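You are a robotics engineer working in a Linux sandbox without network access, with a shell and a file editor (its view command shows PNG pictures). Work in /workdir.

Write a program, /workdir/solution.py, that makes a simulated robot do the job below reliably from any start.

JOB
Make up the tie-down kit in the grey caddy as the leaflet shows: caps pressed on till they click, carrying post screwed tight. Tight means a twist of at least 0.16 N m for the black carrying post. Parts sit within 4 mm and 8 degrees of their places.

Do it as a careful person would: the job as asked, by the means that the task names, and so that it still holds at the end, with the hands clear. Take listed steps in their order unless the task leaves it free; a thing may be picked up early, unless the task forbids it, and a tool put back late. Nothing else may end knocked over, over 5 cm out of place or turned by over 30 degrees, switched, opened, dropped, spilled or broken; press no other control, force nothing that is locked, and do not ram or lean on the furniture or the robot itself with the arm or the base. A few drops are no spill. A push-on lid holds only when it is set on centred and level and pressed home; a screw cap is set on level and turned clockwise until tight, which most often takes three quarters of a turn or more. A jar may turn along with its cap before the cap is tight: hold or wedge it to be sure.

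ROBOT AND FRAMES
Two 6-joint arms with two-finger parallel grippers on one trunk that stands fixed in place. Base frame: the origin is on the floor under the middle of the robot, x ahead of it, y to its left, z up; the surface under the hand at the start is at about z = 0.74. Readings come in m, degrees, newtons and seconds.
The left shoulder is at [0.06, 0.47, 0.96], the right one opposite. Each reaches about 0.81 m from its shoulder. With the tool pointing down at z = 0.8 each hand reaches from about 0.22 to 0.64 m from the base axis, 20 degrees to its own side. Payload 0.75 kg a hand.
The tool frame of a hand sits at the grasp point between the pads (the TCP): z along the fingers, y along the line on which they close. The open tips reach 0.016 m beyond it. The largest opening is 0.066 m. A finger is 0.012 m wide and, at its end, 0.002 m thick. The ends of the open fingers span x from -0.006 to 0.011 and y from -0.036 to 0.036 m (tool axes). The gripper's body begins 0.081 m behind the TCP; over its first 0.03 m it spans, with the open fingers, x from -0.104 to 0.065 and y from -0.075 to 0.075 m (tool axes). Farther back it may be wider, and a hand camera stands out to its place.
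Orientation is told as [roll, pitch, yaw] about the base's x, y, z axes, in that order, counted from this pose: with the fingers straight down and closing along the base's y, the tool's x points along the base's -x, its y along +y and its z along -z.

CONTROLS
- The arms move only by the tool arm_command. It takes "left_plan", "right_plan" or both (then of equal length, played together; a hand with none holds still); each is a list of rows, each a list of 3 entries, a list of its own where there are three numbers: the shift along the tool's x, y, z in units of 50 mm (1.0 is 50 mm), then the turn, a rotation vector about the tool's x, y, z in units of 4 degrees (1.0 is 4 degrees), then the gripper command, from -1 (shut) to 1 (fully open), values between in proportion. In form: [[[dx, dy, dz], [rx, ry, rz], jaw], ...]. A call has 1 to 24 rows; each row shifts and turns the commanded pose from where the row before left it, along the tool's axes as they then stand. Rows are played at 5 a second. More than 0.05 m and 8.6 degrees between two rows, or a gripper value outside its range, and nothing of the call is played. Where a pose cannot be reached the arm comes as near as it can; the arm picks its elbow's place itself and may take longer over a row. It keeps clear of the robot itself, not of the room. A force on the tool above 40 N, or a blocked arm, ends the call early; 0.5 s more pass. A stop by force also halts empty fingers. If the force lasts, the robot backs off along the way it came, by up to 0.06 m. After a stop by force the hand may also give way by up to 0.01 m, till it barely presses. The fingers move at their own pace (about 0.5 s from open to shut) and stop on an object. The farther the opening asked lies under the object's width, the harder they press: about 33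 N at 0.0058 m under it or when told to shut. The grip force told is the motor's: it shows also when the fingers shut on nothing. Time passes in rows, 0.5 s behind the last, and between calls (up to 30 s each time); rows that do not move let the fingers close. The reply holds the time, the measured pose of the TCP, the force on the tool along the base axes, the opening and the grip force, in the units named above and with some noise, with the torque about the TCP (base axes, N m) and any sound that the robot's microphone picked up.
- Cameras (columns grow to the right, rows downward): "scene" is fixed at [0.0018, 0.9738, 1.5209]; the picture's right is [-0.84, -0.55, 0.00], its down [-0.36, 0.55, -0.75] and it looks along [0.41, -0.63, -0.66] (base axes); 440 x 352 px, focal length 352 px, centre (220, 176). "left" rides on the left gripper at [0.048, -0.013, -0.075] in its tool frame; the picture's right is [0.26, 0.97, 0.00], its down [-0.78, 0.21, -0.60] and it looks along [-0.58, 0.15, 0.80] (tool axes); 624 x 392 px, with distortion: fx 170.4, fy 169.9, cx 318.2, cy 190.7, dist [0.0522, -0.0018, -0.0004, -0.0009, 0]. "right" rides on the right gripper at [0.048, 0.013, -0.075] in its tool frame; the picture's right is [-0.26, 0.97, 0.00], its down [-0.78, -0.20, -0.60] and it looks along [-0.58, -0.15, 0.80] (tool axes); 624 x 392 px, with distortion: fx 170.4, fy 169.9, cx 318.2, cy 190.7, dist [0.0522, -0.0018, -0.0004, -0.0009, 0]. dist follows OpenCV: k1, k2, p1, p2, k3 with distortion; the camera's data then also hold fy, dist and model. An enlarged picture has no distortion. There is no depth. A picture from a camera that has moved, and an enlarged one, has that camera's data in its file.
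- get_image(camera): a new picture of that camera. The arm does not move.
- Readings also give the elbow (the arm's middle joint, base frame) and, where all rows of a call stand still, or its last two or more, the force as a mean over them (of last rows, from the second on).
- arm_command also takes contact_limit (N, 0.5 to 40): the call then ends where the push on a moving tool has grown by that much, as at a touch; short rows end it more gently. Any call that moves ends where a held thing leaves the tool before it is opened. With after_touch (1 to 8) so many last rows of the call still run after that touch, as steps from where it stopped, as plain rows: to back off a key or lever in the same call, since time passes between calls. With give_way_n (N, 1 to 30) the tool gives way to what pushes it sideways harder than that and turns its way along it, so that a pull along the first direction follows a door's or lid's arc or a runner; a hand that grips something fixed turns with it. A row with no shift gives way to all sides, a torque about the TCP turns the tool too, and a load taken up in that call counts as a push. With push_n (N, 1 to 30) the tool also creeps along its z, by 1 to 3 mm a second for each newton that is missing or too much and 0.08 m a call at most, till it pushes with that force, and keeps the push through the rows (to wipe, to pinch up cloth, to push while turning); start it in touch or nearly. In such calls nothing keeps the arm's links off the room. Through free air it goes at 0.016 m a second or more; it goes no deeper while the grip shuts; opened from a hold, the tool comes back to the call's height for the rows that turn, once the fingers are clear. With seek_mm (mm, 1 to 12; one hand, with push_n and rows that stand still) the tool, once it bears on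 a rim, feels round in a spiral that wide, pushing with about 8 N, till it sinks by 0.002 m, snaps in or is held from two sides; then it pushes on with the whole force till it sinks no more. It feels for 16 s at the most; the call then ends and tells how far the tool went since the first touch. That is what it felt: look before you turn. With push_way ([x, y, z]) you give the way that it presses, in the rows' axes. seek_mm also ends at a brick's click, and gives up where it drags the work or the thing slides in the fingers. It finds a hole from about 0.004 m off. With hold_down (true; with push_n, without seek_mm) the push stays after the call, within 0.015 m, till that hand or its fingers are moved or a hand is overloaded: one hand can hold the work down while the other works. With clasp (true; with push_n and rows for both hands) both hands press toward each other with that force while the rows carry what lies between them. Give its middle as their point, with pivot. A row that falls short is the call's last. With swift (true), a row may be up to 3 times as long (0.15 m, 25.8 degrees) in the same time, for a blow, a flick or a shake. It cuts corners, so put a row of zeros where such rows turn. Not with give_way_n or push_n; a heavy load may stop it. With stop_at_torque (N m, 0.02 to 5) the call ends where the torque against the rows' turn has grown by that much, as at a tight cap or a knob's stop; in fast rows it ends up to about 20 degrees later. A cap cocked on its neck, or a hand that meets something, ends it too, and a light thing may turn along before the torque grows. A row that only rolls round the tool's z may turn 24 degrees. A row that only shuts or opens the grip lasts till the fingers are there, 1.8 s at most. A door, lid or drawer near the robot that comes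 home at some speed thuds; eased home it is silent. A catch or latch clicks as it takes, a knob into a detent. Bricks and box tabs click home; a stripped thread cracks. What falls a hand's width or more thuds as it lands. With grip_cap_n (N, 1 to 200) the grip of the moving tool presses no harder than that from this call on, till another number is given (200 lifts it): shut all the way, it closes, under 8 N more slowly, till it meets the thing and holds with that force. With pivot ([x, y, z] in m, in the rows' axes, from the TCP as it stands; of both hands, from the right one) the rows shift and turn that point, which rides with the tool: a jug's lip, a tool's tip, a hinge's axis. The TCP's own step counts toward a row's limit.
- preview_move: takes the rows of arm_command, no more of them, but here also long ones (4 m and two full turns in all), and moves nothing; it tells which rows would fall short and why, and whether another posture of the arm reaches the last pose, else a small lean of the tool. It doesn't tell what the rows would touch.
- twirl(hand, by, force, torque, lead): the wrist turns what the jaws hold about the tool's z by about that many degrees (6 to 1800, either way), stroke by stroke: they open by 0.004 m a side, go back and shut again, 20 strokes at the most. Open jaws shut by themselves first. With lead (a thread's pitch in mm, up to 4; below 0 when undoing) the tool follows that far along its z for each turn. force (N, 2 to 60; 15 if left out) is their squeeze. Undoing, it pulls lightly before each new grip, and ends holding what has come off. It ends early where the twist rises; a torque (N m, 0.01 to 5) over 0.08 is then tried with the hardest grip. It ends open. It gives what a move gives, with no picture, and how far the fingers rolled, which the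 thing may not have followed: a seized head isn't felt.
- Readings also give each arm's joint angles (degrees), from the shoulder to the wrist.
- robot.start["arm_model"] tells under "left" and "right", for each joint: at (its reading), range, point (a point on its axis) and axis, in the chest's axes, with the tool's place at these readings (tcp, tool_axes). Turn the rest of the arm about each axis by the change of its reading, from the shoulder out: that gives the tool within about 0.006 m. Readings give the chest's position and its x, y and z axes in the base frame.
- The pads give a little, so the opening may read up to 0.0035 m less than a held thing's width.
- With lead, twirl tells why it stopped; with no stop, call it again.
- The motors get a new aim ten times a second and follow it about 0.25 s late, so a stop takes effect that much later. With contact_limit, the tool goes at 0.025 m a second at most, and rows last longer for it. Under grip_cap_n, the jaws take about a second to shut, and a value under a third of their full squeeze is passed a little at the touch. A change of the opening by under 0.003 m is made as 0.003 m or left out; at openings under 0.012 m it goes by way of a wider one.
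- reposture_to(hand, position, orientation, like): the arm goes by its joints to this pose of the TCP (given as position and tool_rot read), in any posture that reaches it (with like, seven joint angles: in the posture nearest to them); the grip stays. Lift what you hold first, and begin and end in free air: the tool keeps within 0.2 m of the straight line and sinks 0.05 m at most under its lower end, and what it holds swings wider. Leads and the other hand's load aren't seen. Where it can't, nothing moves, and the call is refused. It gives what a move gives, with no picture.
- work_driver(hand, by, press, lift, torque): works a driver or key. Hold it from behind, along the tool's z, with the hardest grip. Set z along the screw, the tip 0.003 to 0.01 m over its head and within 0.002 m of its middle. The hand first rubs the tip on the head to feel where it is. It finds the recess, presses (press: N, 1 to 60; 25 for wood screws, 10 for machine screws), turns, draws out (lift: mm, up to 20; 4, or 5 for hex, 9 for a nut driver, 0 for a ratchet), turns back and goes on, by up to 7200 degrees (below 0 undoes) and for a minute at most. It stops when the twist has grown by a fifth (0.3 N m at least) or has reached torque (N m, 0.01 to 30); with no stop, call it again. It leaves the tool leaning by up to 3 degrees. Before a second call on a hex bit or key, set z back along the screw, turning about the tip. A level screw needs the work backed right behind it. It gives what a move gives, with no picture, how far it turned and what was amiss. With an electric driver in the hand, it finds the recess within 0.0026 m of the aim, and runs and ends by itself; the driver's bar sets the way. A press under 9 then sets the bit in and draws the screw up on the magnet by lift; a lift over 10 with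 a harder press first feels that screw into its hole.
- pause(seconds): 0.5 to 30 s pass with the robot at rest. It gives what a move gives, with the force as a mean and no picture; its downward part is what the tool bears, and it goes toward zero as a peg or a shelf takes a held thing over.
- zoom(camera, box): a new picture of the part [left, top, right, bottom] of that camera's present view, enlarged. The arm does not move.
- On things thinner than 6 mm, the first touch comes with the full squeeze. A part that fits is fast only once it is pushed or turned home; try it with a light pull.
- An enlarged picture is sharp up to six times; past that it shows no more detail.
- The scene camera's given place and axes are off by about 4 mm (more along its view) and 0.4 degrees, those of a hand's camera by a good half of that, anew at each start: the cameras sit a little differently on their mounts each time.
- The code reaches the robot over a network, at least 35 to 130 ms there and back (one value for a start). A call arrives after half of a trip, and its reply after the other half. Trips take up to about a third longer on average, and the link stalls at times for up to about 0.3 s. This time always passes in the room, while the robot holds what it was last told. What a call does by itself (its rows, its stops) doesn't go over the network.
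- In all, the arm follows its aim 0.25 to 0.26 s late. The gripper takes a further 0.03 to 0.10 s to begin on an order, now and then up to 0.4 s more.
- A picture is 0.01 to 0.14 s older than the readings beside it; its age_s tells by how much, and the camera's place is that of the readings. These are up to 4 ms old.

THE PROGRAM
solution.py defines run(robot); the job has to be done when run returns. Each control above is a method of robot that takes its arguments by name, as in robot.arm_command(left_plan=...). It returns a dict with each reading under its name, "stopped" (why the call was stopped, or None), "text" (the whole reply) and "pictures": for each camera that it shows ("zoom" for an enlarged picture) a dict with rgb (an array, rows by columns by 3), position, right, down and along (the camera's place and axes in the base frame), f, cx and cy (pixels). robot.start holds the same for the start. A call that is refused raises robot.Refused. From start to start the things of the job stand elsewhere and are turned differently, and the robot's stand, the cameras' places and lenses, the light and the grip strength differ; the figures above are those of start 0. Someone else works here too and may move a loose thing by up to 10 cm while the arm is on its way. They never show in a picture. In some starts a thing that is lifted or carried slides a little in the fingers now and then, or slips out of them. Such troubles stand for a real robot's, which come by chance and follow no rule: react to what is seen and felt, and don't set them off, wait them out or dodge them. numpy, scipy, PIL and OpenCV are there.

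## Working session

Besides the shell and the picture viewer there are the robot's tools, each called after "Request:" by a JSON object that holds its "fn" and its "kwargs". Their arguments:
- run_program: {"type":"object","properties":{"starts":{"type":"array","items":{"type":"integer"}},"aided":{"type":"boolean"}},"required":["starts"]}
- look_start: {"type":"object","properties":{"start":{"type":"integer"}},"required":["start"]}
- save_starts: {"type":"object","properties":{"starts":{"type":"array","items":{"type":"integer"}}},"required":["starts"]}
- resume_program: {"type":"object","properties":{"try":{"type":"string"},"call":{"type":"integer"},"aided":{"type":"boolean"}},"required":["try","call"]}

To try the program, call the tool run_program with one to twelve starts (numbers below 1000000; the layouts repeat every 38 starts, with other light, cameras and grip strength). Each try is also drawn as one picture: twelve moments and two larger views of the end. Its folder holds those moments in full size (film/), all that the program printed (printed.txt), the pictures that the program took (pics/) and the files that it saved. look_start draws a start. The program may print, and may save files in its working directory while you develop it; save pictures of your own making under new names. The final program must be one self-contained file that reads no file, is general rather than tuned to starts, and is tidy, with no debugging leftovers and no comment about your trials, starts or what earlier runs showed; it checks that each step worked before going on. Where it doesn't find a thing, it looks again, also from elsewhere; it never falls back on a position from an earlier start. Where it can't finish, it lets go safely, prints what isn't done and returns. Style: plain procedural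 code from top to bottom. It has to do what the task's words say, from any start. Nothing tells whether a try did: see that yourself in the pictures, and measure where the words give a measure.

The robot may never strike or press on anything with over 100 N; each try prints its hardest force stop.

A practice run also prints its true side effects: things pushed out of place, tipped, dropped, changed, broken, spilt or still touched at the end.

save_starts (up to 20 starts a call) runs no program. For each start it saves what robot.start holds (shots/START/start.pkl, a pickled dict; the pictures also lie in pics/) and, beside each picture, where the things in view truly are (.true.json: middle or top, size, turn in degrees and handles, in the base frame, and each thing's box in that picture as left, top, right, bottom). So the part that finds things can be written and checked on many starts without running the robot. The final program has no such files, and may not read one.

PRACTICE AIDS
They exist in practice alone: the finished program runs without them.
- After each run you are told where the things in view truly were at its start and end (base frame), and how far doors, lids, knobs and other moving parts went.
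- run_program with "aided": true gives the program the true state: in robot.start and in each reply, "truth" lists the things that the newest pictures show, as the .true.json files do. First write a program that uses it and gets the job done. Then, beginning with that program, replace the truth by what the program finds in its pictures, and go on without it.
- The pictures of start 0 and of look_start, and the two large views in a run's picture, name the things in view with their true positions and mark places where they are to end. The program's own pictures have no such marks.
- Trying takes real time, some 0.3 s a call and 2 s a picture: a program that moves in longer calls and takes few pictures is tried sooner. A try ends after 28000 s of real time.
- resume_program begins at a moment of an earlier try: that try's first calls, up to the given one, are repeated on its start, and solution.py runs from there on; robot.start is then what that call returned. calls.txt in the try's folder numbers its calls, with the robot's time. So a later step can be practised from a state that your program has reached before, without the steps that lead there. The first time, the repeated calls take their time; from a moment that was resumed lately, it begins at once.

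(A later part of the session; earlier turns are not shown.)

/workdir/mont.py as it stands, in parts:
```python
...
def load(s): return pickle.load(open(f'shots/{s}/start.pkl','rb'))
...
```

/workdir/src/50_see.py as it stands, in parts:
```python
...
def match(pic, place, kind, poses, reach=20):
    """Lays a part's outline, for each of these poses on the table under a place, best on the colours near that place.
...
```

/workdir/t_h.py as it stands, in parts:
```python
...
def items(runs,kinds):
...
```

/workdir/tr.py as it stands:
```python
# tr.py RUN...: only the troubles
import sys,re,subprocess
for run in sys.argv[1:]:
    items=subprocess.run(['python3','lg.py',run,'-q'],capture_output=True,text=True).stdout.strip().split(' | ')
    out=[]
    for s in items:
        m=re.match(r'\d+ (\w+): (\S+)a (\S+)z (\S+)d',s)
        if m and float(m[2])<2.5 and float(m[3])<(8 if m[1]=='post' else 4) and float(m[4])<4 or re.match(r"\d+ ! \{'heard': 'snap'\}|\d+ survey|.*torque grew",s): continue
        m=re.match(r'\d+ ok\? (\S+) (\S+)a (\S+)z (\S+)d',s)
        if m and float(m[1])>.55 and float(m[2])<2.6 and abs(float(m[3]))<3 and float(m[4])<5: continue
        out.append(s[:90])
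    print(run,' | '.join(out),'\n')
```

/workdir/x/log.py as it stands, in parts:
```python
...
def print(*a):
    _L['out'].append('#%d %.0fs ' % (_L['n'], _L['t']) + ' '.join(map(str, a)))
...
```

Request:
{"fn": "run_program", "kwargs": {"starts": [214,209,215,216,217,218,219,220,221,222], "aided": true}}

```text
start 214: the program ran to its end; ended at 1379 s after 839 calls; force stops 0; side effects: none; picture: runs/036_start214/film.png
truly, at the start (base frame, m): grey strap caddy middle [0.485, 0.142, 0.775], turned 86.0 degrees; black corner guard middle [0.393, 0.687, 0.762], turned 115.0 degrees; blue strap coil middle [0.323, 0.49, 0.752], turned -100.0 degrees; red strap hook middle [0.449, -0.093, 0.744], turned -100.0 degrees; cam buckle middle [0.321, -0.029, 0.747], turned -21.0 degrees; black corner guard middle [0.411, 0.433, 0.762], turned 98.0 degrees; blue strap coil middle [0.615, 0.552, 0.752], turned -120.0 degrees; red strap hook middle [0.29, -0.371, 0.744], turned 164.0 degrees; cam buckle middle [0.329, -0.146, 0.747], turned 147.0 degrees; black corner guard middle [0.604, 0.399, 0.762], turned 173.0 degrees; yellow strap coil middle [0.28, 0.342, 0.752], turned 13.0 degrees; red strap hook middle [0.549, -0.111, 0.744], turned 146.0 degrees; cam buckle middle [0.524, -0.2, 0.747], turned 159.0 degrees; black corner guard middle [0.315, 0.145, 0.762], turned 168.0 degrees; yellow strap coil middle [0.505, 0.366, 0.752], turned -70.0 degrees; red strap hook middle [0.581, -0.285, 0.744], turned -14.0 degrees
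truly, at the end (base frame, m): grey strap caddy middle [0.481, 0.159, 0.775], turned 86.0 degrees; black corner guard middle [0.397, 0.032, 0.77], turned -4.0 degrees; blue strap coil middle [0.487, 0.255, 0.76], turned -133.0 degrees; red strap hook middle [0.423, 0.218, 0.752], turned 85.0 degrees; cam buckle middle [0.537, 0.078, 0.755], turned 87.0 degrees; black corner guard middle [0.564, 0.288, 0.77], turned 176.0 degrees; blue strap coil middle [0.474, 0.065, 0.76], turned -169.0 degrees; red strap hook middle [0.414, 0.109, 0.76], turned 86.0 degrees; cam buckle middle [0.541, 0.13, 0.755], turned 86.0 degrees; black corner guard middle [0.417, 0.298, 0.77], turned -94.0 degrees; yellow strap coil middle [0.487, 0.255, 0.785], turned 23.0 degrees; red strap hook middle [0.423, 0.216, 0.76], turned 85.0 degrees; cam buckle middle [0.549, 0.232, 0.755], turned 86.0 degrees; black corner guard middle [0.544, 0.021, 0.77], turned 86.0 degrees; yellow strap coil middle [0.473, 0.065, 0.785], turned -104.0 degrees; red strap hook middle [0.415, 0.109, 0.752], turned 86.0 degrees
seated 19 real s 2145 #839 1379s The kit is made up.

start 209: the program ran to its end; ended at 1481 s after 914 calls; force stops 0; side effects: none; picture: runs/036_start209/film.png
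truly, at the start (base frame, m): grey strap caddy middle [0.486, 0.186, 0.775], turned -91.0 degrees; black corner guard middle [0.514, 0.649, 0.762], turned -171.0 degrees; blue strap coil middle [0.265, 0.56, 0.752], turned 91.0 degrees; red strap hook middle [0.437, -0.084, 0.744], turned -87.0 degrees; cam buckle middle [0.296, 0.027, 0.747], turned -101.0 degrees; black corner guard middle [0.266, 0.414, 0.762], turned -13.0 degrees; blue strap coil middle [0.725, 0.444, 0.752], turned -9.0 degrees; red strap hook middle [0.47, -0.255, 0.744], turned -115.0 degrees; cam buckle middle [0.303, -0.092, 0.747], turned 70.0 degrees; black corner guard middle [0.406, 0.622, 0.762], turned -120.0 degrees; yellow strap coil middle [0.298, 0.668, 0.752], turned 169.0 degrees; red strap hook middle [0.546, -0.076, 0.744], turned 12.0 degrees; cam buckle middle [0.576, -0.178, 0.747], turned 103.0 degrees; black corner guard middle [0.273, 0.333, 0.762], turned -58.0 degrees; yellow strap coil middle [0.533, 0.445, 0.752], turned 135.0 degrees; red strap hook middle [0.579, -0.267, 0.744], turned -170.0 degrees
truly, at the end (base frame, m): grey strap caddy middle [0.492, 0.183, 0.775], turned -93.0 degrees; black corner guard middle [0.558, 0.045, 0.77], turned 87.0 degrees; blue strap coil middle [0.497, 0.278, 0.76], turned 42.0 degrees; red strap hook middle [0.557, 0.235, 0.752], turned -93.0 degrees; cam buckle middle [0.434, 0.264, 0.755], turned -93.0 degrees; black corner guard middle [0.412, 0.053, 0.77], turned -3.0 degrees; blue strap coil middle [0.487, 0.087, 0.76], turned -28.0 degrees; red strap hook middle [0.551, 0.127, 0.752], turned -93.0 degrees; cam buckle middle [0.431, 0.213, 0.755], turned -94.0 degrees; black corner guard middle [0.573, 0.313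, 0.77], turned 177.0 degrees; yellow strap coil middle [0.497, 0.277, 0.785], turned 107.0 degrees; red strap hook middle [0.551, 0.126, 0.76], turned -93.0 degrees; cam buckle middle [0.426, 0.108, 0.755], turned -93.0 degrees; black corner guard middle [0.425, 0.32, 0.77], turned -94.0 degrees; yellow strap coil middle [0.487, 0.088, 0.785], turned 87.0 degrees; red strap hook middle [0.556, 0.234, 0.76], turned -93.0 degrees
seated 19 real s 2280 #914 1481s The kit is made up.

start 215: the program ran to its end; ended at 1575 s after 1004 calls; force stops 0; side effects: none; picture: runs/036_start215/film.png
truly, at the start (base frame, m): grey strap caddy middle [0.503, 0.04, 0.775], turned -91.0 degrees; black corner guard middle [0.423, 0.265, 0.762], turned 142.0 degrees; blue strap coil middle [0.56, 0.293, 0.752], turned -2.0 degrees; red strap hook middle [0.506, -0.473, 0.744], turned -148.0 degrees; cam buckle middle [0.301, -0.292, 0.747], turned 163.0 degrees; black corner guard middle [0.243, 0.393, 0.762], turned 121.0 degrees; blue strap coil middle [0.334, 0.336, 0.752], turned -83.0 degrees; red strap hook middle [0.394, -0.271, 0.744], turned -62.0 degrees; cam buckle middle [0.607, -0.206, 0.747], turned 59.0 degrees; black corner guard middle [0.533, 0.551, 0.762], turned 27.0 degrees; yellow strap coil middle [0.63, 0.469, 0.752], turned -136.0 degrees; red strap hook middle [0.524, -0.198, 0.744], turned 104.0 degrees; cam buckle middle [0.307, -0.002, 0.747], turned -137.0 degrees; black corner guard middle [0.369, 0.545, 0.762], turned -39.0 degrees; yellow strap coil middle [0.375, 0.417, 0.752], turned -80.0 degrees; red strap hook middle [0.572, -0.344, 0.744], turned -63.0 degrees
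truly, at the end (base frame, m): grey strap caddy middle [0.445, 0.053, 0.775], turned -91.0 degrees; black corner guard middle [0.372, 0.187, 0.77], turned -91.0 degrees; blue strap coil middle [0.446, 0.147, 0.76], turned -16.0 degrees; red strap hook middle [0.508, 0.107, 0.752], turned -89.0 degrees; cam buckle middle [0.382, 0.027, 0.755], turned -91.0 degrees; black corner guard middle [0.517, -0.083, 0.77], turned 89.0 degrees; blue strap coil middle [0.443, -0.042, 0.76], turned -50.0 degrees; red strap hook middle [0.506, -0.001, 0.752], turned -91.0 degrees; cam buckle middle [0.381, -0.025, 0.755], turned -91.0 degrees; black corner guard middle [0.521, 0.186, 0.77], turned 179.0 degrees; yellow strap coil middle [0.444, -0.043, 0.785], turned 178.0 degrees; red strap hook middle [0.507, 0.106, 0.76], turned -91.0 degrees; cam buckle middle [0.384, 0.133, 0.755], turned -94.0 degrees; black corner guard middle [0.369, -0.08, 0.77], turned -1.0 degrees; yellow strap coil middle [0.447, 0.148, 0.785], turned -112.0 degrees; red strap hook middle [0.506, -0.001, 0.76], turned -91.0 degrees
seated 19 real s 2344 #1004 1575s The kit is made up.

start 216: the program ran to its end; ended at 1422 s after 915 calls; force stops 0; side effects: none; picture: runs/036_start216/film.png
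truly, at the start (base frame, m): grey strap caddy middle [0.377, 0.186, 0.775], turned 92.0 degrees; black corner guard middle [0.526, 0.684, 0.762], turned -5.0 degrees; blue strap coil middle [0.575, 0.382, 0.752], turned -81.0 degrees; red strap hook middle [0.57, 0.22, 0.744], turned 72.0 degrees; cam buckle middle [0.466, -0.023, 0.747], turned 92.0 degrees; black corner guard middle [0.451, 0.588, 0.762], turned -92.0 degrees; blue strap coil middle [0.623, 0.524, 0.752], turned 58.0 degrees; red strap hook middle [0.439, -0.148, 0.744], turned -99.0 degrees; cam buckle middle [0.247, -0.051, 0.747], turned 47.0 degrees; black corner guard middle [0.529, 0.492, 0.762], turned 165.0 degrees; yellow strap coil middle [0.344, 0.739, 0.752], turned -7.0 degrees; red strap hook middle [0.381, -0.319, 0.744], turned -163.0 degrees; cam buckle middle [0.362, -0.098, 0.747], turned 83.0 degrees; black corner guard middle [0.279, 0.586, 0.762], turned -30.0 degrees; yellow strap coil middle [0.367, 0.528, 0.752], turned -94.0 degrees; red strap hook middle [0.587, 0.066, 0.744], turned 49.0 degrees
truly, at the end (base frame, m): grey strap caddy middle [0.38, 0.184, 0.775], turned 92.0 degrees; black corner guard middle [0.459, 0.053, 0.77], turned 92.0 degrees; blue strap coil middle [0.375, 0.279, 0.76], turned -109.0 degrees; red strap hook middle [0.321, 0.127, 0.752], turned 92.0 degrees; cam buckle middle [0.441, 0.211, 0.755], turned 92.0 degrees; black corner guard middle [0.311, 0.046, 0.77], turned 2.0 degrees; blue strap coil middle [0.383, 0.089, 0.76], turned 0.0 degrees; red strap hook middle [0.316, 0.233, 0.752], turned 92.0 degrees; cam buckle middle [0.442, 0.161, 0.755], turned 93.0 degrees; black corner guard middle [0.3, 0.314, 0.77], turned -87.0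 degrees; yellow strap coil middle [0.376, 0.279, 0.785], turned -82.0 degrees; red strap hook middle [0.32, 0.126, 0.76], turned 92.0 degrees; cam buckle middle [0.437, 0.265, 0.755], turned 92.0 degrees; black corner guard middle [0.448, 0.321, 0.77], turned -178.0 degrees; yellow strap coil middle [0.383, 0.09, 0.785], turned -150.0 degrees; red strap hook middle [0.316, 0.235, 0.76], turned 92.0 degrees
seated 19 real s 2389 #915 1422s The kit is made up.

start 217: the program ran to its end; ended at 1782 s after 1055 calls; force stops 0; side effects: none; picture: runs/036_start217/film.png
truly, at the start (base frame, m): grey strap caddy middle [0.412, 0.098, 0.775], turned -89.0 degrees; black corner guard middle [0.218, 0.603, 0.762], turned 154.0 degrees; blue strap coil middle [0.315, 0.59, 0.752], turned 142.0 degrees; red strap hook middle [0.428, -0.137, 0.744], turned -84.0 degrees; cam buckle middle [0.358, -0.125, 0.747], turned 83.0 degrees; black corner guard middle [0.363, 0.436, 0.762], turned -19.0 degrees; blue strap coil middle [0.492, 0.359, 0.752], turned -2.0 degrees; red strap hook middle [0.434, -0.256, 0.744], turned -80.0 degrees; cam buckle middle [0.551, -0.387, 0.747], turned 110.0 degrees; black corner guard middle [0.432, 0.468, 0.762], turned -171.0 degrees; yellow strap coil middle [0.354, 0.348, 0.752], turned -124.0 degrees; red strap hook middle [0.526, -0.18, 0.744], turned -86.0 degrees; cam buckle middle [0.218, -0.087, 0.747], turned -164.0 degrees; black corner guard middle [0.263, 0.37, 0.762], turned -61.0 degrees; yellow strap coil middle [0.245, 0.255, 0.752], turned 37.0 degrees; red strap hook middle [0.531, -0.292, 0.744], turned 15.0 degrees
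truly, at the end (base frame, m): grey strap caddy middle [0.417, 0.094, 0.775], turned -90.0 degrees; black corner guard middle [0.343, -0.04, 0.77], turned 0.0 degrees; blue strap coil middle [0.416, 0.188, 0.76], turned 82.0 degrees; red strap hook middle [0.478, 0.15, 0.752], turned -90.0 degrees; cam buckle middle [0.354, 0.12, 0.755], turned -89.0 degrees; black corner guard middle [0.341, 0.227, 0.77], turned -89.0 degrees; blue strap coil middle [0.417, -0.002, 0.76], turned -45.0 degrees; red strap hook middle [0.478, 0.15, 0.76], turned -88.0 degrees; cam buckle middle [0.355, 0.068, 0.755], turned -90.0 degrees; black corner guard middle [0.489, 0.228, 0.77], turned -180.0 degrees; yellow strap coil middle [0.417, -0.002, 0.785], turned -125.0 degrees; red strap hook middle [0.479, 0.041, 0.752], turned -90.0 degrees; cam buckle middle [0.355, 0.016, 0.755], turned -90.0 degrees; black corner guard middle [0.491, -0.04, 0.77], turned 91.0 degrees; yellow strap coil middle [0.416, 0.189, 0.785], turned 37.0 degrees; red strap hook middle [0.478, 0.042, 0.76], turned -89.0 degrees
seated 19 real s 2637 #1055 1782s The kit is made up.

start 218: the program ran to its end; ended at 1489 s after 886 calls; force stops 0; side effects: none; picture: runs/036_start218/film.png
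truly, at the start (base frame, m): grey strap caddy middle [0.453, 0.257, 0.775], turned -91.0 degrees; black corner guard middle [0.401, 0.529, 0.762], turned 25.0 degrees; blue strap coil middle [0.527, 0.758, 0.752], turned -9.0 degrees; red strap hook middle [0.434, -0.016, 0.744], turned -72.0 degrees; cam buckle middle [0.292, -0.071, 0.747], turned -79.0 degrees; black corner guard middle [0.318, 0.57, 0.762], turned -107.0 degrees; blue strap coil middle [0.517, 0.668, 0.752], turned 178.0 degrees; red strap hook middle [0.425, -0.242, 0.744], turned 37.0 degrees; cam buckle middle [0.277, -0.177, 0.747], turned -148.0 degrees; black corner guard middle [0.568, 0.555, 0.762], turned 153.0 degrees; yellow strap coil middle [0.411, 0.648, 0.752], turned -34.0 degrees; red strap hook middle [0.596, 0.047, 0.744], turned 90.0 degrees; cam buckle middle [0.417, -0.127, 0.747], turned -56.0 degrees; black corner guard middle [0.251, 0.303, 0.762], turned -86.0 degrees; yellow strap coil middle [0.694, 0.519, 0.752], turned -120.0 degrees; red strap hook middle [0.552, -0.062, 0.744], turned 175.0 degrees
truly, at the end (base frame, m): grey strap caddy middle [0.458, 0.255, 0.775], turned -92.0 degrees; black corner guard middle [0.38, 0.124, 0.77], turned -2.0 degrees; blue strap coil middle [0.455, 0.16, 0.76], turned -85.0 degrees; red strap hook middle [0.522, 0.308, 0.752], turned -91.0 degrees; cam buckle middle [0.4, 0.335, 0.755], turned -92.0 degrees; black corner guard middle [0.388, 0.391, 0.77], turned -91.0 degrees; blue strap coil middle [0.46, 0.35, 0.76], turned 132.0 degrees; red strap hook middle [0.518, 0.201, 0.752], turned -92.0 degrees; cam buckle middle [0.396, 0.282, 0.755], turned -92.0 degrees; black corner guard middle [0.528, 0.119, 0.77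], turned 88.0 degrees; yellow strap coil middle [0.461, 0.349, 0.785], turned -82.0 degrees; red strap hook middle [0.521, 0.308, 0.76], turned -92.0 degrees; cam buckle middle [0.397, 0.23, 0.755], turned -92.0 degrees; black corner guard middle [0.536, 0.387, 0.77], turned 178.0 degrees; yellow strap coil middle [0.456, 0.16, 0.785], turned -167.0 degrees; red strap hook middle [0.519, 0.201, 0.76], turned -92.0 degrees
seated 19 real s 2299 #886 1489s The kit is made up.

start 219: the program ran to its end; ended at 1375 s after 865 calls; force stops 0; side effects: none; picture: runs/036_start219/film.png
truly, at the start (base frame, m): grey strap caddy middle [0.525, 0.274, 0.775], turned -89.0 degrees; black corner guard middle [0.357, 0.727, 0.762], turned 78.0 degrees; blue strap coil middle [0.48, 0.798, 0.752], turned -169.0 degrees; red strap hook middle [0.47, 0.026, 0.744], turned -40.0 degrees; cam buckle middle [0.324, 0.01, 0.747], turned 147.0 degrees; black corner guard middle [0.382, 0.615, 0.762], turned -137.0 degrees; blue strap coil middle [0.433, 0.536, 0.752], turned 88.0 degrees; red strap hook middle [0.626, -0.187, 0.744], turned 27.0 degrees; cam buckle middle [0.341, 0.34, 0.747], turned 39.0 degrees; black corner guard middle [0.639, 0.494, 0.762], turned 91.0 degrees; yellow strap coil middle [0.527, 0.676, 0.752], turned -115.0 degrees; red strap hook middle [0.584, 0.041, 0.744], turned -84.0 degrees; cam buckle middle [0.317, -0.105, 0.747], turned 142.0 degrees; black corner guard middle [0.789, 0.599, 0.762], turned 24.0 degrees; yellow strap coil middle [0.607, 0.669, 0.752], turned -89.0 degrees; red strap hook middle [0.591, -0.083, 0.744], turned 159.0 degrees
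truly, at the end (base frame, m): grey strap caddy middle [0.526, 0.272, 0.775], turned -89.0 degrees; black corner guard middle [0.602, 0.14, 0.77], turned 91.0 degrees; blue strap coil middle [0.529, 0.177, 0.76], turned 118.0 degrees; red strap hook middle [0.587, 0.327, 0.752], turned -89.0 degrees; cam buckle middle [0.461, 0.349, 0.755], turned -89.0 degrees; black corner guard middle [0.597, 0.407, 0.77], turned -179.0 degrees; blue strap coil middle [0.525, 0.366, 0.76], turned 71.0 degrees; red strap hook middle [0.588, 0.22, 0.752], turned -89.0 degrees; cam buckle middle [0.463, 0.296, 0.755], turned -89.0 degrees; black corner guard middle [0.449, 0.404, 0.77], turned -89.0 degrees; yellow strap coil middle [0.523, 0.367, 0.785], turned -145.0 degrees; red strap hook middle [0.589, 0.219, 0.76], turned -90.0 degrees; cam buckle middle [0.464, 0.244, 0.755], turned -89.0 degrees; black corner guard middle [0.455, 0.136, 0.77], turned 2.0 degrees; yellow strap coil middle [0.528, 0.177, 0.785], turned -134.0 degrees; red strap hook middle [0.586, 0.328, 0.76], turned -89.0 degrees
seated 19 real s 2188 #865 1375s The kit is made up.

start 220: the program ran to its end; ended at 1432 s after 883 calls; force stops 0; side effects: none; picture: runs/036_start220/film.png
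truly, at the start (base frame, m): grey strap caddy middle [0.472, 0.235, 0.775], turned -93.0 degrees; black corner guard middle [0.257, 0.71, 0.762], turned 48.0 degrees; blue strap coil middle [0.527, 0.57, 0.752], turned -96.0 degrees; red strap hook middle [0.461, -0.007, 0.744], turned -71.0 degrees; cam buckle middle [0.249, -0.025, 0.747], turned -4.0 degrees; black corner guard middle [0.38, 0.504, 0.762], turned -24.0 degrees; blue strap coil middle [0.446, 0.768, 0.752], turned 65.0 degrees; red strap hook middle [0.46, -0.131, 0.744], turned -100.0 degrees; cam buckle middle [0.358, -0.05, 0.747], turned 124.0 degrees; black corner guard middle [0.322, 0.592, 0.762], turned -24.0 degrees; yellow strap coil middle [0.526, 0.464, 0.752], turned 52.0 degrees; red strap hook middle [0.591, -0.002, 0.744], turned -106.0 degrees; cam buckle middle [0.383, -0.137, 0.747], turned -33.0 degrees; black corner guard middle [0.255, 0.314, 0.762], turned -108.0 degrees; yellow strap coil middle [0.65, 0.611, 0.752], turned 179.0 degrees; red strap hook middle [0.567, -0.18, 0.744], turned -66.0 degrees
truly, at the end (base frame, m): grey strap caddy middle [0.473, 0.229, 0.775], turned -95.0 degrees; black corner guard middle [0.558, 0.357, 0.77], turned 175.0 degrees; blue strap coil middle [0.465, 0.134, 0.76], turned -147.0 degrees; red strap hook middle [0.539, 0.278, 0.752], turned -95.0 degrees; cam buckle middle [0.405, 0.157, 0.755], turned -95.0 degrees; black corner guard middle [0.411, 0.369, 0.77], turned -95.0 degrees; blue strap coil middle [0.481, 0.323, 0.76], turned 14.0 degrees; red strap hook middle [0.53, 0.17, 0.752], turned -95.0 degrees; cam buckle middle [0.41, 0.209, 0.755], turned -95.0 degrees; black corner guard middle [0.388, 0.102, 0.77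], turned -5.0 degrees; yellow strap coil middle [0.481, 0.323, 0.785], turned 33.0 degrees; red strap hook middle [0.531, 0.17, 0.76], turned -95.0 degrees; cam buckle middle [0.418, 0.312, 0.755], turned -95.0 degrees; black corner guard middle [0.535, 0.089, 0.77], turned 85.0 degrees; yellow strap coil middle [0.465, 0.135, 0.785], turned 129.0 degrees; red strap hook middle [0.539, 0.278, 0.76], turned -95.0 degrees
seated 19 real s 2369 #883 1432s The kit is made up.

start 221: the program ran to its end; ended at 1551 s after 904 calls; force stops 0; side effects: none; picture: runs/036_start221/film.png
truly, at the start (base frame, m): grey strap caddy middle [0.41, 0.15, 0.775], turned -90.0 degrees; black corner guard middle [0.237, 0.244, 0.762], turned 51.0 degrees; blue strap coil middle [0.708, 0.452, 0.752], turned -25.0 degrees; red strap hook middle [0.433, -0.174, 0.744], turned 84.0 degrees; cam buckle middle [0.451, -0.07, 0.747], turned 176.0 degrees; black corner guard middle [0.536, 0.544, 0.762], turned 124.0 degrees; blue strap coil middle [0.422, 0.55, 0.752], turned 72.0 degrees; red strap hook middle [0.465, -0.377, 0.744], turned -104.0 degrees; cam buckle middle [0.239, -0.254, 0.747], turned -136.0 degrees; black corner guard middle [0.449, 0.465, 0.762], turned -1.0 degrees; yellow strap coil middle [0.546, 0.658, 0.752], turned -100.0 degrees; red strap hook middle [0.538, -0.13, 0.744], turned -143.0 degrees; cam buckle middle [0.35, -0.194, 0.747], turned 79.0 degrees; black corner guard middle [0.326, 0.549, 0.762], turned -160.0 degrees; yellow strap coil middle [0.322, 0.689, 0.752], turned -75.0 degrees; red strap hook middle [0.554, -0.311, 0.744], turned -69.0 degrees
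truly, at the end (base frame, m): grey strap caddy middle [0.412, 0.146, 0.775], turned -90.0 degrees; black corner guard middle [0.337, 0.28, 0.77], turned -90.0 degrees; blue strap coil middle [0.413, 0.051, 0.76], turned -70.0 degrees; red strap hook middle [0.475, 0.2, 0.752], turned -89.0 degrees; cam buckle middle [0.35, 0.173, 0.755], turned -90.0 degrees; black corner guard middle [0.486, 0.013, 0.77], turned 90.0 degrees; blue strap coil middle [0.413, 0.241, 0.76], turned 26.0 degrees; red strap hook middle [0.474, 0.094, 0.752], turned -90.0 degrees; cam buckle middle [0.351, 0.119, 0.755], turned -90.0 degrees; black corner guard middle [0.486, 0.281, 0.77], turned -180.0 degrees; yellow strap coil middle [0.413, 0.052, 0.785], turned -174.0 degrees; red strap hook middle [0.474, 0.202, 0.76], turned -89.0 degrees; cam buckle middle [0.351, 0.068, 0.755], turned -90.0 degrees; black corner guard middle [0.339, 0.013, 0.77], turned 0.0 degrees; yellow strap coil middle [0.412, 0.241, 0.785], turned -149.0 degrees; red strap hook middle [0.474, 0.093, 0.76], turned -90.0 degrees
seated 19 real s 2300 #904 1551s The kit is made up.

start 222: the program ran to its end; ended at 1381 s after 826 calls; force stops 0; side effects: none; picture: runs/036_start222/film.png
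truly, at the start (base frame, m): grey strap caddy middle [0.429, 0.245, 0.775], turned -90.0 degrees; black corner guard middle [0.291, 0.581, 0.762], turned 68.0 degrees; blue strap coil middle [0.375, 0.79, 0.752], turned 38.0 degrees; red strap hook middle [0.488, 0.014, 0.744], turned -81.0 degrees; cam buckle middle [0.36, -0.125, 0.747], turned 172.0 degrees; black corner guard middle [0.397, 0.696, 0.762], turned -17.0 degrees; blue strap coil middle [0.587, 0.324, 0.752], turned -26.0 degrees; red strap hook middle [0.444, -0.239, 0.744], turned 79.0 degrees; cam buckle middle [0.258, 0.126, 0.747], turned 54.0 degrees; black corner guard middle [0.62, 0.578, 0.762], turned -89.0 degrees; yellow strap coil middle [0.305, 0.507, 0.752], turned -93.0 degrees; red strap hook middle [0.58, 0.046, 0.744], turned -83.0 degrees; cam buckle middle [0.446, -0.14, 0.747], turned 121.0 degrees; black corner guard middle [0.469, 0.559, 0.762], turned -171.0 degrees; yellow strap coil middle [0.548, 0.69, 0.752], turned -171.0 degrees; red strap hook middle [0.552, -0.238, 0.744], turned -41.0 degrees
truly, at the end (base frame, m): grey strap caddy middle [0.432, 0.244, 0.775], turned -91.0 degrees; black corner guard middle [0.356, 0.11, 0.77], turned 0.0 degrees; blue strap coil middle [0.433, 0.338, 0.76], turned -24.0 degrees; red strap hook middle [0.494, 0.298, 0.752], turned -91.0 degrees; cam buckle middle [0.371, 0.217, 0.755], turned -90.0 degrees; black corner guard middle [0.507, 0.377, 0.77], turned 179.0 degrees; blue strap coil middle [0.43, 0.149, 0.76], turned -41.0 degrees; red strap hook middle [0.493, 0.19, 0.752], turned -91.0 degrees; cam buckle middle [0.37, 0.271, 0.755], turned -90.0 degrees; black corner guard middle [0.36, 0.379, 0.77], turned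 -90.0 degrees; yellow strap coil middle [0.433, 0.338, 0.785], turned -122.0 degrees; red strap hook middle [0.494, 0.19, 0.76], turned -92.0 degrees; cam buckle middle [0.37, 0.166, 0.755], turned -91.0 degrees; black corner guard middle [0.504, 0.109, 0.77], turned 89.0 degrees; yellow strap coil middle [0.43, 0.149, 0.785], turned 129.0 degrees; red strap hook middle [0.495, 0.298, 0.76], turned -90.0 degrees
seated 19 real s 2172 #826 1381s The kit is made up.
```

```bash
cd /workdir; (ulimit -v 3000000; timeout 550 python3 vf.py 036); python3 tr.py $(cd runs; ls -d 036_*) | cut -c1-160 | head -120
```

```text
036_start209 15 worst 1.2 mm 1 deg | 036_start214 15 worst 1.6 mm 1 deg | 036_start215 15 worst 1.5 mm 3 deg | 036_start216 15 worst 2.0 mm 0 deg | 036_start217 15 worst 1.9 mm 2 deg | 036_start218 15 worst 1.9 mm 1 deg | 036_start219 15 worst 1.6 mm 1 deg | 036_start220 15 worst 1.3 mm 0 deg | 036_start221 15 worst 1.6 mm 1 deg | 036_start222 15 worst 2.1 mm 1 deg | 
guard 40 median [ 0.5  0.2 -0.5 -0.2] mean [ 0.4  0.2 -0.5 -0.1] 5% [-0.6 -0.7 -0.5 -0.5] 95% [ 1.3  1.3 -0.5  0.6]
blue 20 median [ 0.2  0.1 -0.4  0. ] mean [ 0.5  0.2 -0.4  0. ] 5% [-0.  -0.7 -0.4  0. ] 95% [ 1.1  1.2 -0.4  0. ]
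hook 40 median [-0.4 -0.2  0.  -0.2] mean [-0.5 -0.1  0.  -0.1] 5% [-1.5 -0.8  0.  -0.8] 95% [0.6 0.9 0.  0.8]
buckle 30 median [ 0.  -0.1  0.  -0.2] mean [ 0.1  0.1  0.  -0.2] 5% [-1.2 -0.9  0.  -0.8] 95% [1.4 1.6 0.  0.6]
yellow 20 median [ 0.1  0.1 -0.4  0. ] mean [ 0.3  0.2 -0.4  0. ] 5% [-0.7 -0.9 -0.4  0. ] 95% [ 1.   1.1 -0.4  0. ]
036_start209 145 ! {'stopped in row 4 (left hand)': 'the held thing left the tool | 146 left arm was stopped in row 4 (left hand): the held thing left the tool 

036_start214 732 ok? 0.94 0.7a -3.8z 1.3d | 839 The kit is made up. 

036_start215 282 hook isn't where it was | 297 stray? hook 0.71 [233 -55 743] lean 1 out [([238, -0.052 744], -119, 0)] | 413 hook doesn't sit on its seat | 475

036_start216 245 buckle: 2.6a 1.0z 1.3d | 395 hook: 0.4a 4.4z 3.7d | 638 guard: 2.6a 16z 0.9d | 650 guard: 2.0a 16z 0.4d | 661 guard: 8.2a 14z 5.2d | 671 guard:

036_start217 219 buckle: 1.6a 13z 0.1d | 263 buckle isn't where it was | 278 stray? buckle 0.54 [180 149 747 ] lean 1 out [([182 148 747], -120, 0)] | 293 grip 

036_start218 246 ! {'stopped in row 4 (left hand)': 'the held thing left the tool | 247 left arm was stopped in row 4 (left hand): the held thing left the tool 

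036_start219 173 buckle: 2.5a 0.3z 0.9d | 223 buckle: 4.3a 3.1z 1.9d | 425 hook: 2.6a 4.6z 8.1d | 549 ok? 0.88 0.4a 3.5z 0.4d | 589 cap: 2.0a 6.2z 11d | 593 ok?

036_start220 178 buckle isn't where it was | 756 guard: 4.2a 19z 0.3d | 766 guard: 2.6a 2.0z 2.0d | 883 The kit is made up. 

036_start221 154 buckle: 3.9a 3.5z 0.7d | 186 buckle isn't where it was | 201 stray? buckle 0.51 [289 130 764] lean 30 out [] | 240 buckle: 2.5a 2.5z 0.7d | 630

036_start222 157 buckle: 1.8a 13z 0.6d | 205 buckle isn't where it was | 258 buckle: 0.9a 0.5z 5.2d | 322 hook: 2.6a 2.9z 1.1d | 432 hook: 1.6a 6.1z 8.1d | 442 
```

View /workdir/runs/036_start217/film.png

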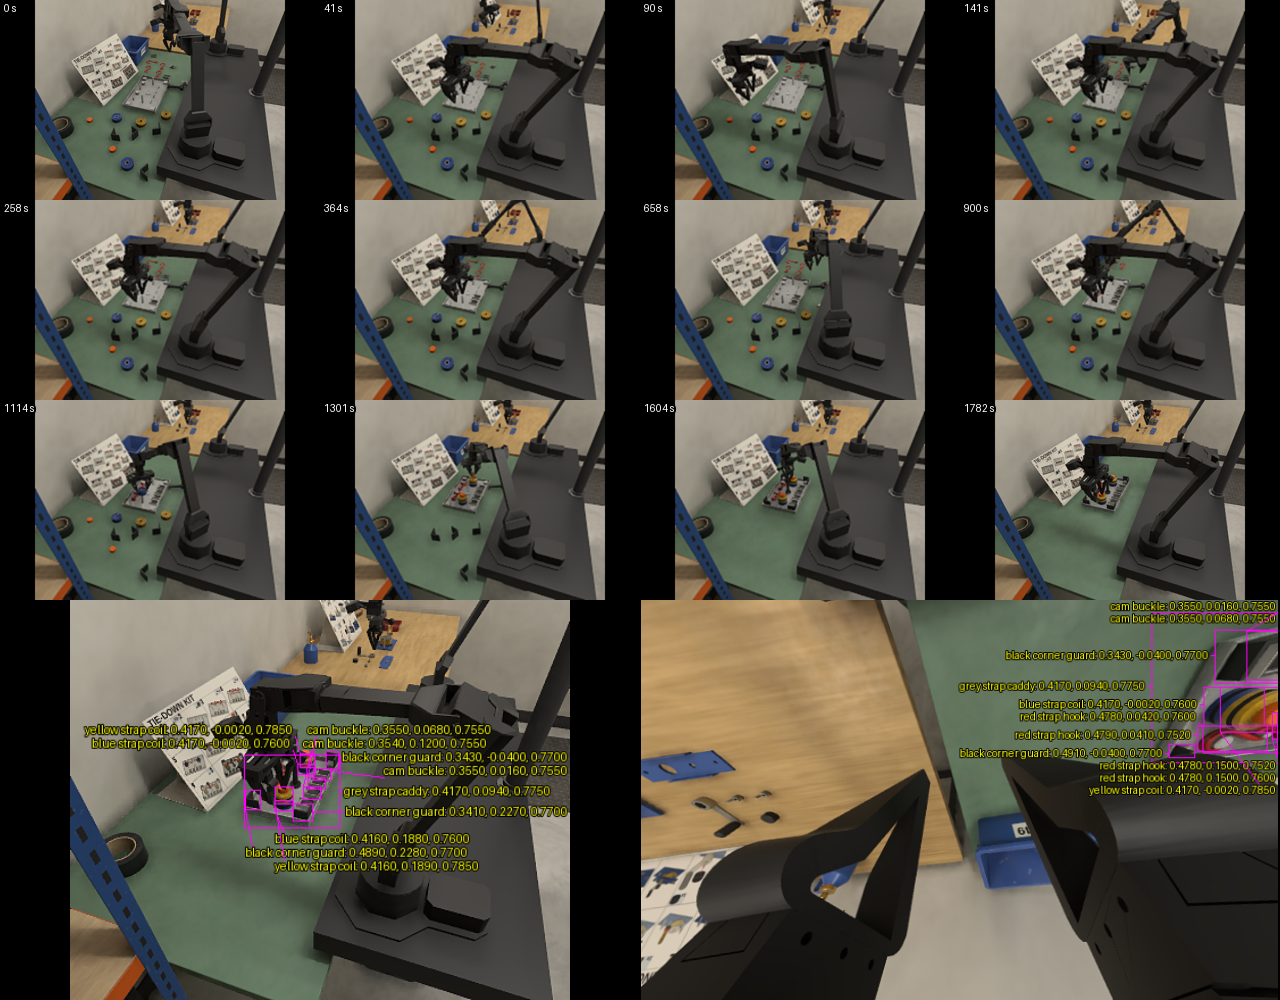

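```bash
cd /workdir; python3 tr.py $(cd runs; ls -d 036_*) | cut -c1-1700
```

```text
036_start209 145 ! {'stopped in row 4 (left hand)': 'the held thing left the tool | 146 left arm was stopped in row 4 (left hand): the held thing left the tool | 161 stray? buckle 0.83 [296 24 747 ] lean 1 out [([296 026 747], -99, 0)] | 690 ok? 0.78 0.5a -3.2z 1.1d | 823 post: 2.6a 11z 4.1d | 840 ok? 0.60 1.0a 9.6z 0.3d | 914 The kit is made up. 

036_start214 732 ok? 0.94 0.7a -3.8z 1.3d | 839 The kit is made up. 

036_start215 282 hook isn't where it was | 297 stray? hook 0.71 [233 -55 743] lean 1 out [([238, -0.052 744], -119, 0)] | 413 hook doesn't sit on its seat | 475 ! {'stopped in row 7 (left hand)': 'the held thing left the tool | 476 left arm was stopped in row 7 (left hand): the held thing left the tool | 491 stray? blue 0.74 [306 264 752] lean 1 out [([307 27 752], -94, 0)] | 519 ok? 0.60 1.4a 1.4z 9.6d | 519 blue doesn't sit on its seat | 540 ok? 0.58 0.6a 3.3z 10d | 540 stray? blue 0.71 [438 -48 760] lean 1 in [([443, -0.042 76], -49, 0)] | 656 ok? 0.90 0.1a 3.4z 0.4d | 758 guard: 3.0a 1.8z 3.1d | 835 no way to take the post to its place | 864 ! {'stopped in row 24 (right hand)': 'the held thing left the tool | 865 right arm was stopped in row 24 (right hand): the held thing left the tool | 892 stray? post 0.68 [288 -242 758] lean 90 out [] | 1004 The kit is made up. 

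036_start216 245 buckle: 2.6a 1.0z 1.3d | 395 hook: 0.4a 4.4z 3.7d | 638 guard: 2.6a 16z 0.9d | 650 guard: 2.0a 16z 0.4d | 661 guard: 8.2a 14z 5.2d | 671 guard: 7.9a 16z 1.9d | 685 guard: 8.9a 16z 2.9d | 699 guard: 10a 17z 4.4d | 700 guard didn't go onto its seat | 766 guard: 5.6a 18z 1.1d | 915 The kit is made up. 

036_start217 219 buckle: 1.6a 13z 0.1d | 263 buckle isn't where it was | 278 stray? buckle 0.54 [180 149 747 ] lean 1 out [([182 148 747], -120, 0)] | 293 grip missed the buckle | 309 stray? buckle 0.47 [230 -31 747 ] lean 179 out [] | 309 stray? buckle 0.57 [302 7. 760] lean 179 out [] | 309 stray? buckle 0.63 [368 -54 772] lean 120 in [] | 313 buckle isn't where it was | 328 stray? buckle 0.68 [461 -66 759] lean 120 out [] | 334 buckle isn't where it was | 349 stray? buckle 0.74 [322 109 767] lean 75 in [([348 123 755], -89, 0)] | 360 grip missed the buckle | 788 ok? 0.90 0.3a 3.3z 0.7d | 836 guard: 0.2a 7.5z 1.0d | 906 guard: 2.8a 17z 0.5d | 1055 The kit is made up. 

036_start218 246 ! {'stopped in row 4 (left hand)': 'the held thing left the tool | 247 left arm was stopped in row 4 (left hand): the held thing left the tool | 262 stray? buckle 0.79 [254 -53 747 ] lean 1 out [([251, -0.055 747], -60, 0)] | 262 stray? buckle 0.56 [301 29 757 ] lean 90 out [] | 355 hook: 1.2a 4.8z 1.1d | 601 ok? 0.88 0.5a 3.4z 0.1d | 644 ok? 0.90 0.4a 3.0z 0.2d | 783 ! {'stopped in row 4 (left hand)': 'the held thing left the tool | 784 left arm was stopped in row 4 (left hand): the held thing left the tool | 799 stray? post 0.62 [280 481 791 ] lean 1 out [] | 799 stray? post 0.78 [275 477 791 ] lean 1 out [] | 799 stray? post 0.61 [278 495 819] lean 45 out [] | 886 The kit is made up. 

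036_start219 173 buckle: 2.5a 0.3z 0.9d | 223 buckle: 4.3a 3.1z 1.9d | 425 hook: 2.6a 4.6z 8.1d | 549 ok? 0.88 0.4a 3.5z 0.4d | 589 cap: 2.0a 6.2z 11d | 593 ok? 0.89 0.2a 3.3z 0.2d | 680 guard: 6.2a 6.2z 3.0d | 694 guard: 3.5a 15z 9.4d | 707 guard: 0.9a 3.4z 6.4d | 865 The kit is made up. 

036_start220 178 buckle isn't where it was | 756 guard: 4.2a 19z 0.3d | 766 guard: 2.6a 2.0z 2.0d | 883 The kit is made up. 

036_start221 154 buckle: 3.9a 3.5z 0.7d | 186 buckle isn't where it was | 201 stray? buckle 0.51 [289 130 764] lean 30 out [] | 240 buckle: 2.5a 2.5z 0.7d | 630 ok? 0.81 0.3a 3.4z 0.2d | 904 The kit is made up. 

036_start222 157 buckle: 1.8a 13z 0.6d | 205 buckle isn't where it was | 258 buckle: 0.9a 0.5z 5.2d | 322 hook: 2.6a 2.9z 1.1d | 432 hook: 1.6a 6.1z 8.1d | 442 hook: 5.8a 3.3z 5.3d | 565 ok? 0.88 0.4a 3.4z 0.7d | 826 The kit is made up. 
```

```bash
cd /workdir; python3 - <<'EOF'
import re
for l in open('runs/036_start217/out.txt'):
    m=re.match(r'#(\d+)',l)
    if m and (int(m.group(1))>=255 and int(m.group(1))<420 or 'survey' in l): print(l.rstrip()[:260])
EOF
cat t74.py | head -40
```

```text
#129 154s survey [411.9  98.6 -88.8] blue(315,596|0.76) blue(494,359|0.75) buckle(352,-272|0.84) buckle(358,-124|0.81) buckle(216,-86|0.77) buckle(553,-388|0.71) cap(415,544|0.86) cap(628,416|0.85) guard(218,604|0.80) guard(431,467|0.76) guard(265,371|0.74) gu
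#256 385s   plan buckle [240.  88. 747.]  cost 0.2 left w34 tilt 10 stop None
#263 399s the buckle isn't where it was
#278 417s   stray? buckle 0.54 [180.7 149.7 747. ] lean 1 out [([0.182, 0.148, 0.747], -120.0, 0)]
#278 417s   plan buckle [237.9 -14.5 747. ]  cost 1.3 left w34 tilt 10 stop None
#282 438s   plan buckle [211.  -13.3 747.7] STRAY cost 36.9 left w52 tilt 35 stop [246.1  35.5]
#287 449s   plan buckle [222.8 -11.2 747.7] STRAY cost 33.1 left w51 tilt 28 stop [246.   35.5]
#293 458s the grip missed the buckle
#309 482s   stray? buckle 0.47 [230.8 -31.3 747. ] lean 179 out []
#309 482s   stray? buckle 0.57 [302.9   7.  760.6] lean 179 out []
#309 482s   stray? buckle 0.63 [368.  -54.  772.5] lean 120 in []
#309 482s   plan buckle [368.  -54.  772.5] STRAY cost 12.2 left w52 tilt 42 stop [244.1  85.2]
#313 516s the buckle isn't where it was
#328 533s   stray? buckle 0.12 [454.  -97.4 759.7] lean 120 out []
#328 533s   stray? buckle 0.20 [316.7 -17.8 757. ] lean 90 in []
#328 533s   stray? buckle 0.68 [461.4 -66.4 759.7] lean 120 out []
#328 533s   stray? buckle -0.21 [548.4  82.7 815.7] lean 179 out []
#328 533s   stray? buckle 0.10 [655.1  82.8 815.5] lean 90 out []
#328 533s   stray? buckle -0.03 [599.9 142.4 841.3] lean 90 out []
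#328 533s   plan buckle [461.4 -66.4 759.7] STRAY cost 14.8 right w50 tilt 1 stop [ 261.  -198.6]
#334 575s the buckle isn't where it was
#349 590s   stray? buckle 0.74 [322.6 109.8 767.7] lean 75 in [([0.348, 0.123, 0.755], -89.0, 0)]
#349 590s   stray? buckle 0.18 [ 610.7 -149.3  829.4] lean 90 out []
#349 590s   stray? buckle 0.16 [638.  173.8 747. ] lean 179 out []
#349 590s   stray? buckle -0.07 [620.5 117.4 761.1] lean 179 out []
#349 590s   stray? buckle 0.20 [ 637.8 -347.2  800.6] lean 179 out []
#349 590s   stray? buckle 0.11 [ 703.3 -386.   757. ] lean 90 out []
#349 590s   plan buckle [322.6 109.8 767.7] STRAY cost 5.5 left w50 tilt 35 stop [240.5 143.9]
#355 632s   plan buckle [304.5 118.3 767.7] STRAY cost 5.4 left w50 tilt 35 stop [240.5 143.9]
#360 639s the grip missed the buckle
#376 663s   stray? buckle 0.21 [352.7 246.1 766.4] lean 135 in []
#376 663s   stray? buckle -0.07 [609.3  96.9 805.2] lean 1 out []
#376 663s   plan buckle [182.9 149.2 747. ]  cost 9.0 left w0 tilt 35 stop [233.7 128.2]
#380 694s   plan buckle [182.8 150.2 747. ]  cost 9.0 left w0 tilt 35 stop [233.6 129.2]
#387 707s   plan buckle [233.6 129.2 747. ]  cost 1.2 left w34 tilt 10 stop None
#391 711s   plan buckle [233.4 124.7 747. ]  cost 0.2 left w34 tilt 10 stop None
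#408 729s buckle: 0.8 mm aside, 0.9 mm above, 0.6 degrees off its seat
#412 734s    let go: found 0.89 0.7 mm aside, -1.4 mm above, 1.0 degrees
#412 734s   plan buckle [217.6 -87.  747. ]  cost 15.5 right w38 tilt 35 stop [ 320. -184.]
#418 748s   plan buckle [217.6 -85.7 747. ]  cost 14.3 right w38 tilt 35 stop [ 320. -184.]
# whole pictures with the logged best fits: t74.py run:call ...
exec(open('off.py').read())
ims=[]
for a in sys.argv[1:]:
    run,c=a.split(':'); p=restore(run,int(c)); F=[f for f in loadL(run)['fits'] if f['call']==p['call']]
    best=[max([f for f in F if f['kind']==k],key=lambda f:f['found']) for k in dict.fromkeys(f['kind'] for f in F)]
    im=draw(p,[f['u'][::1 if f['kind']=='caddy' else 3] for f in best]); cv2.putText(im,f"{run[9:]}:{p['call']} "+' '.join('%s %.2f'%(f['kind'],f['found']) for f in best),(3,14),0,.5,(0,255,255),1); ims.append(im)
tile(ims,2)
```

```bash
cd /workdir; rm -f v/a.png; (ulimit -v 3000000; timeout 550 python3 t74.py 036_start217:268 036_start217:273 036_start217:278 036_start217:282 036_start217:349 036_start217:355); python3 - <<'EOF'
import pickle
L=pickle.load(open('/workdir/runs/036_start217/L.pkl','rb'))
print([(c,P['by'][-2:]) for c,P in L['pics'].items() if 255<c<380])
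EOF
```

```text
[(263, ['inspect', 'inspect']), (270, ['recover', 'look_near']), (274, ['recover', 'look_near']), (278, ['recover', 'look_near']), (282, ['inspect', 'inspect']), (287, ['inspect', 'inspect']), (301, ['recover', 'look_near']), (305, ['recover', 'look_near']), (309, ['recover', 'look_near']), (313, ['inspect', 'inspect']), (320, ['recover', 'look_near']), (324, ['recover', 'look_near']), (328, ['recover', 'look_near']), (334, ['inspect', 'inspect']), (341, ['recover', 'look_near']), (345, ['recover', 'look_near']), (349, ['recover', 'look_near']), (355, ['inspect', 'inspect']), (368, ['recover', 'look_near']), (372, ['recover', 'look_near']), (376, ['recover', 'look_near'])]
```

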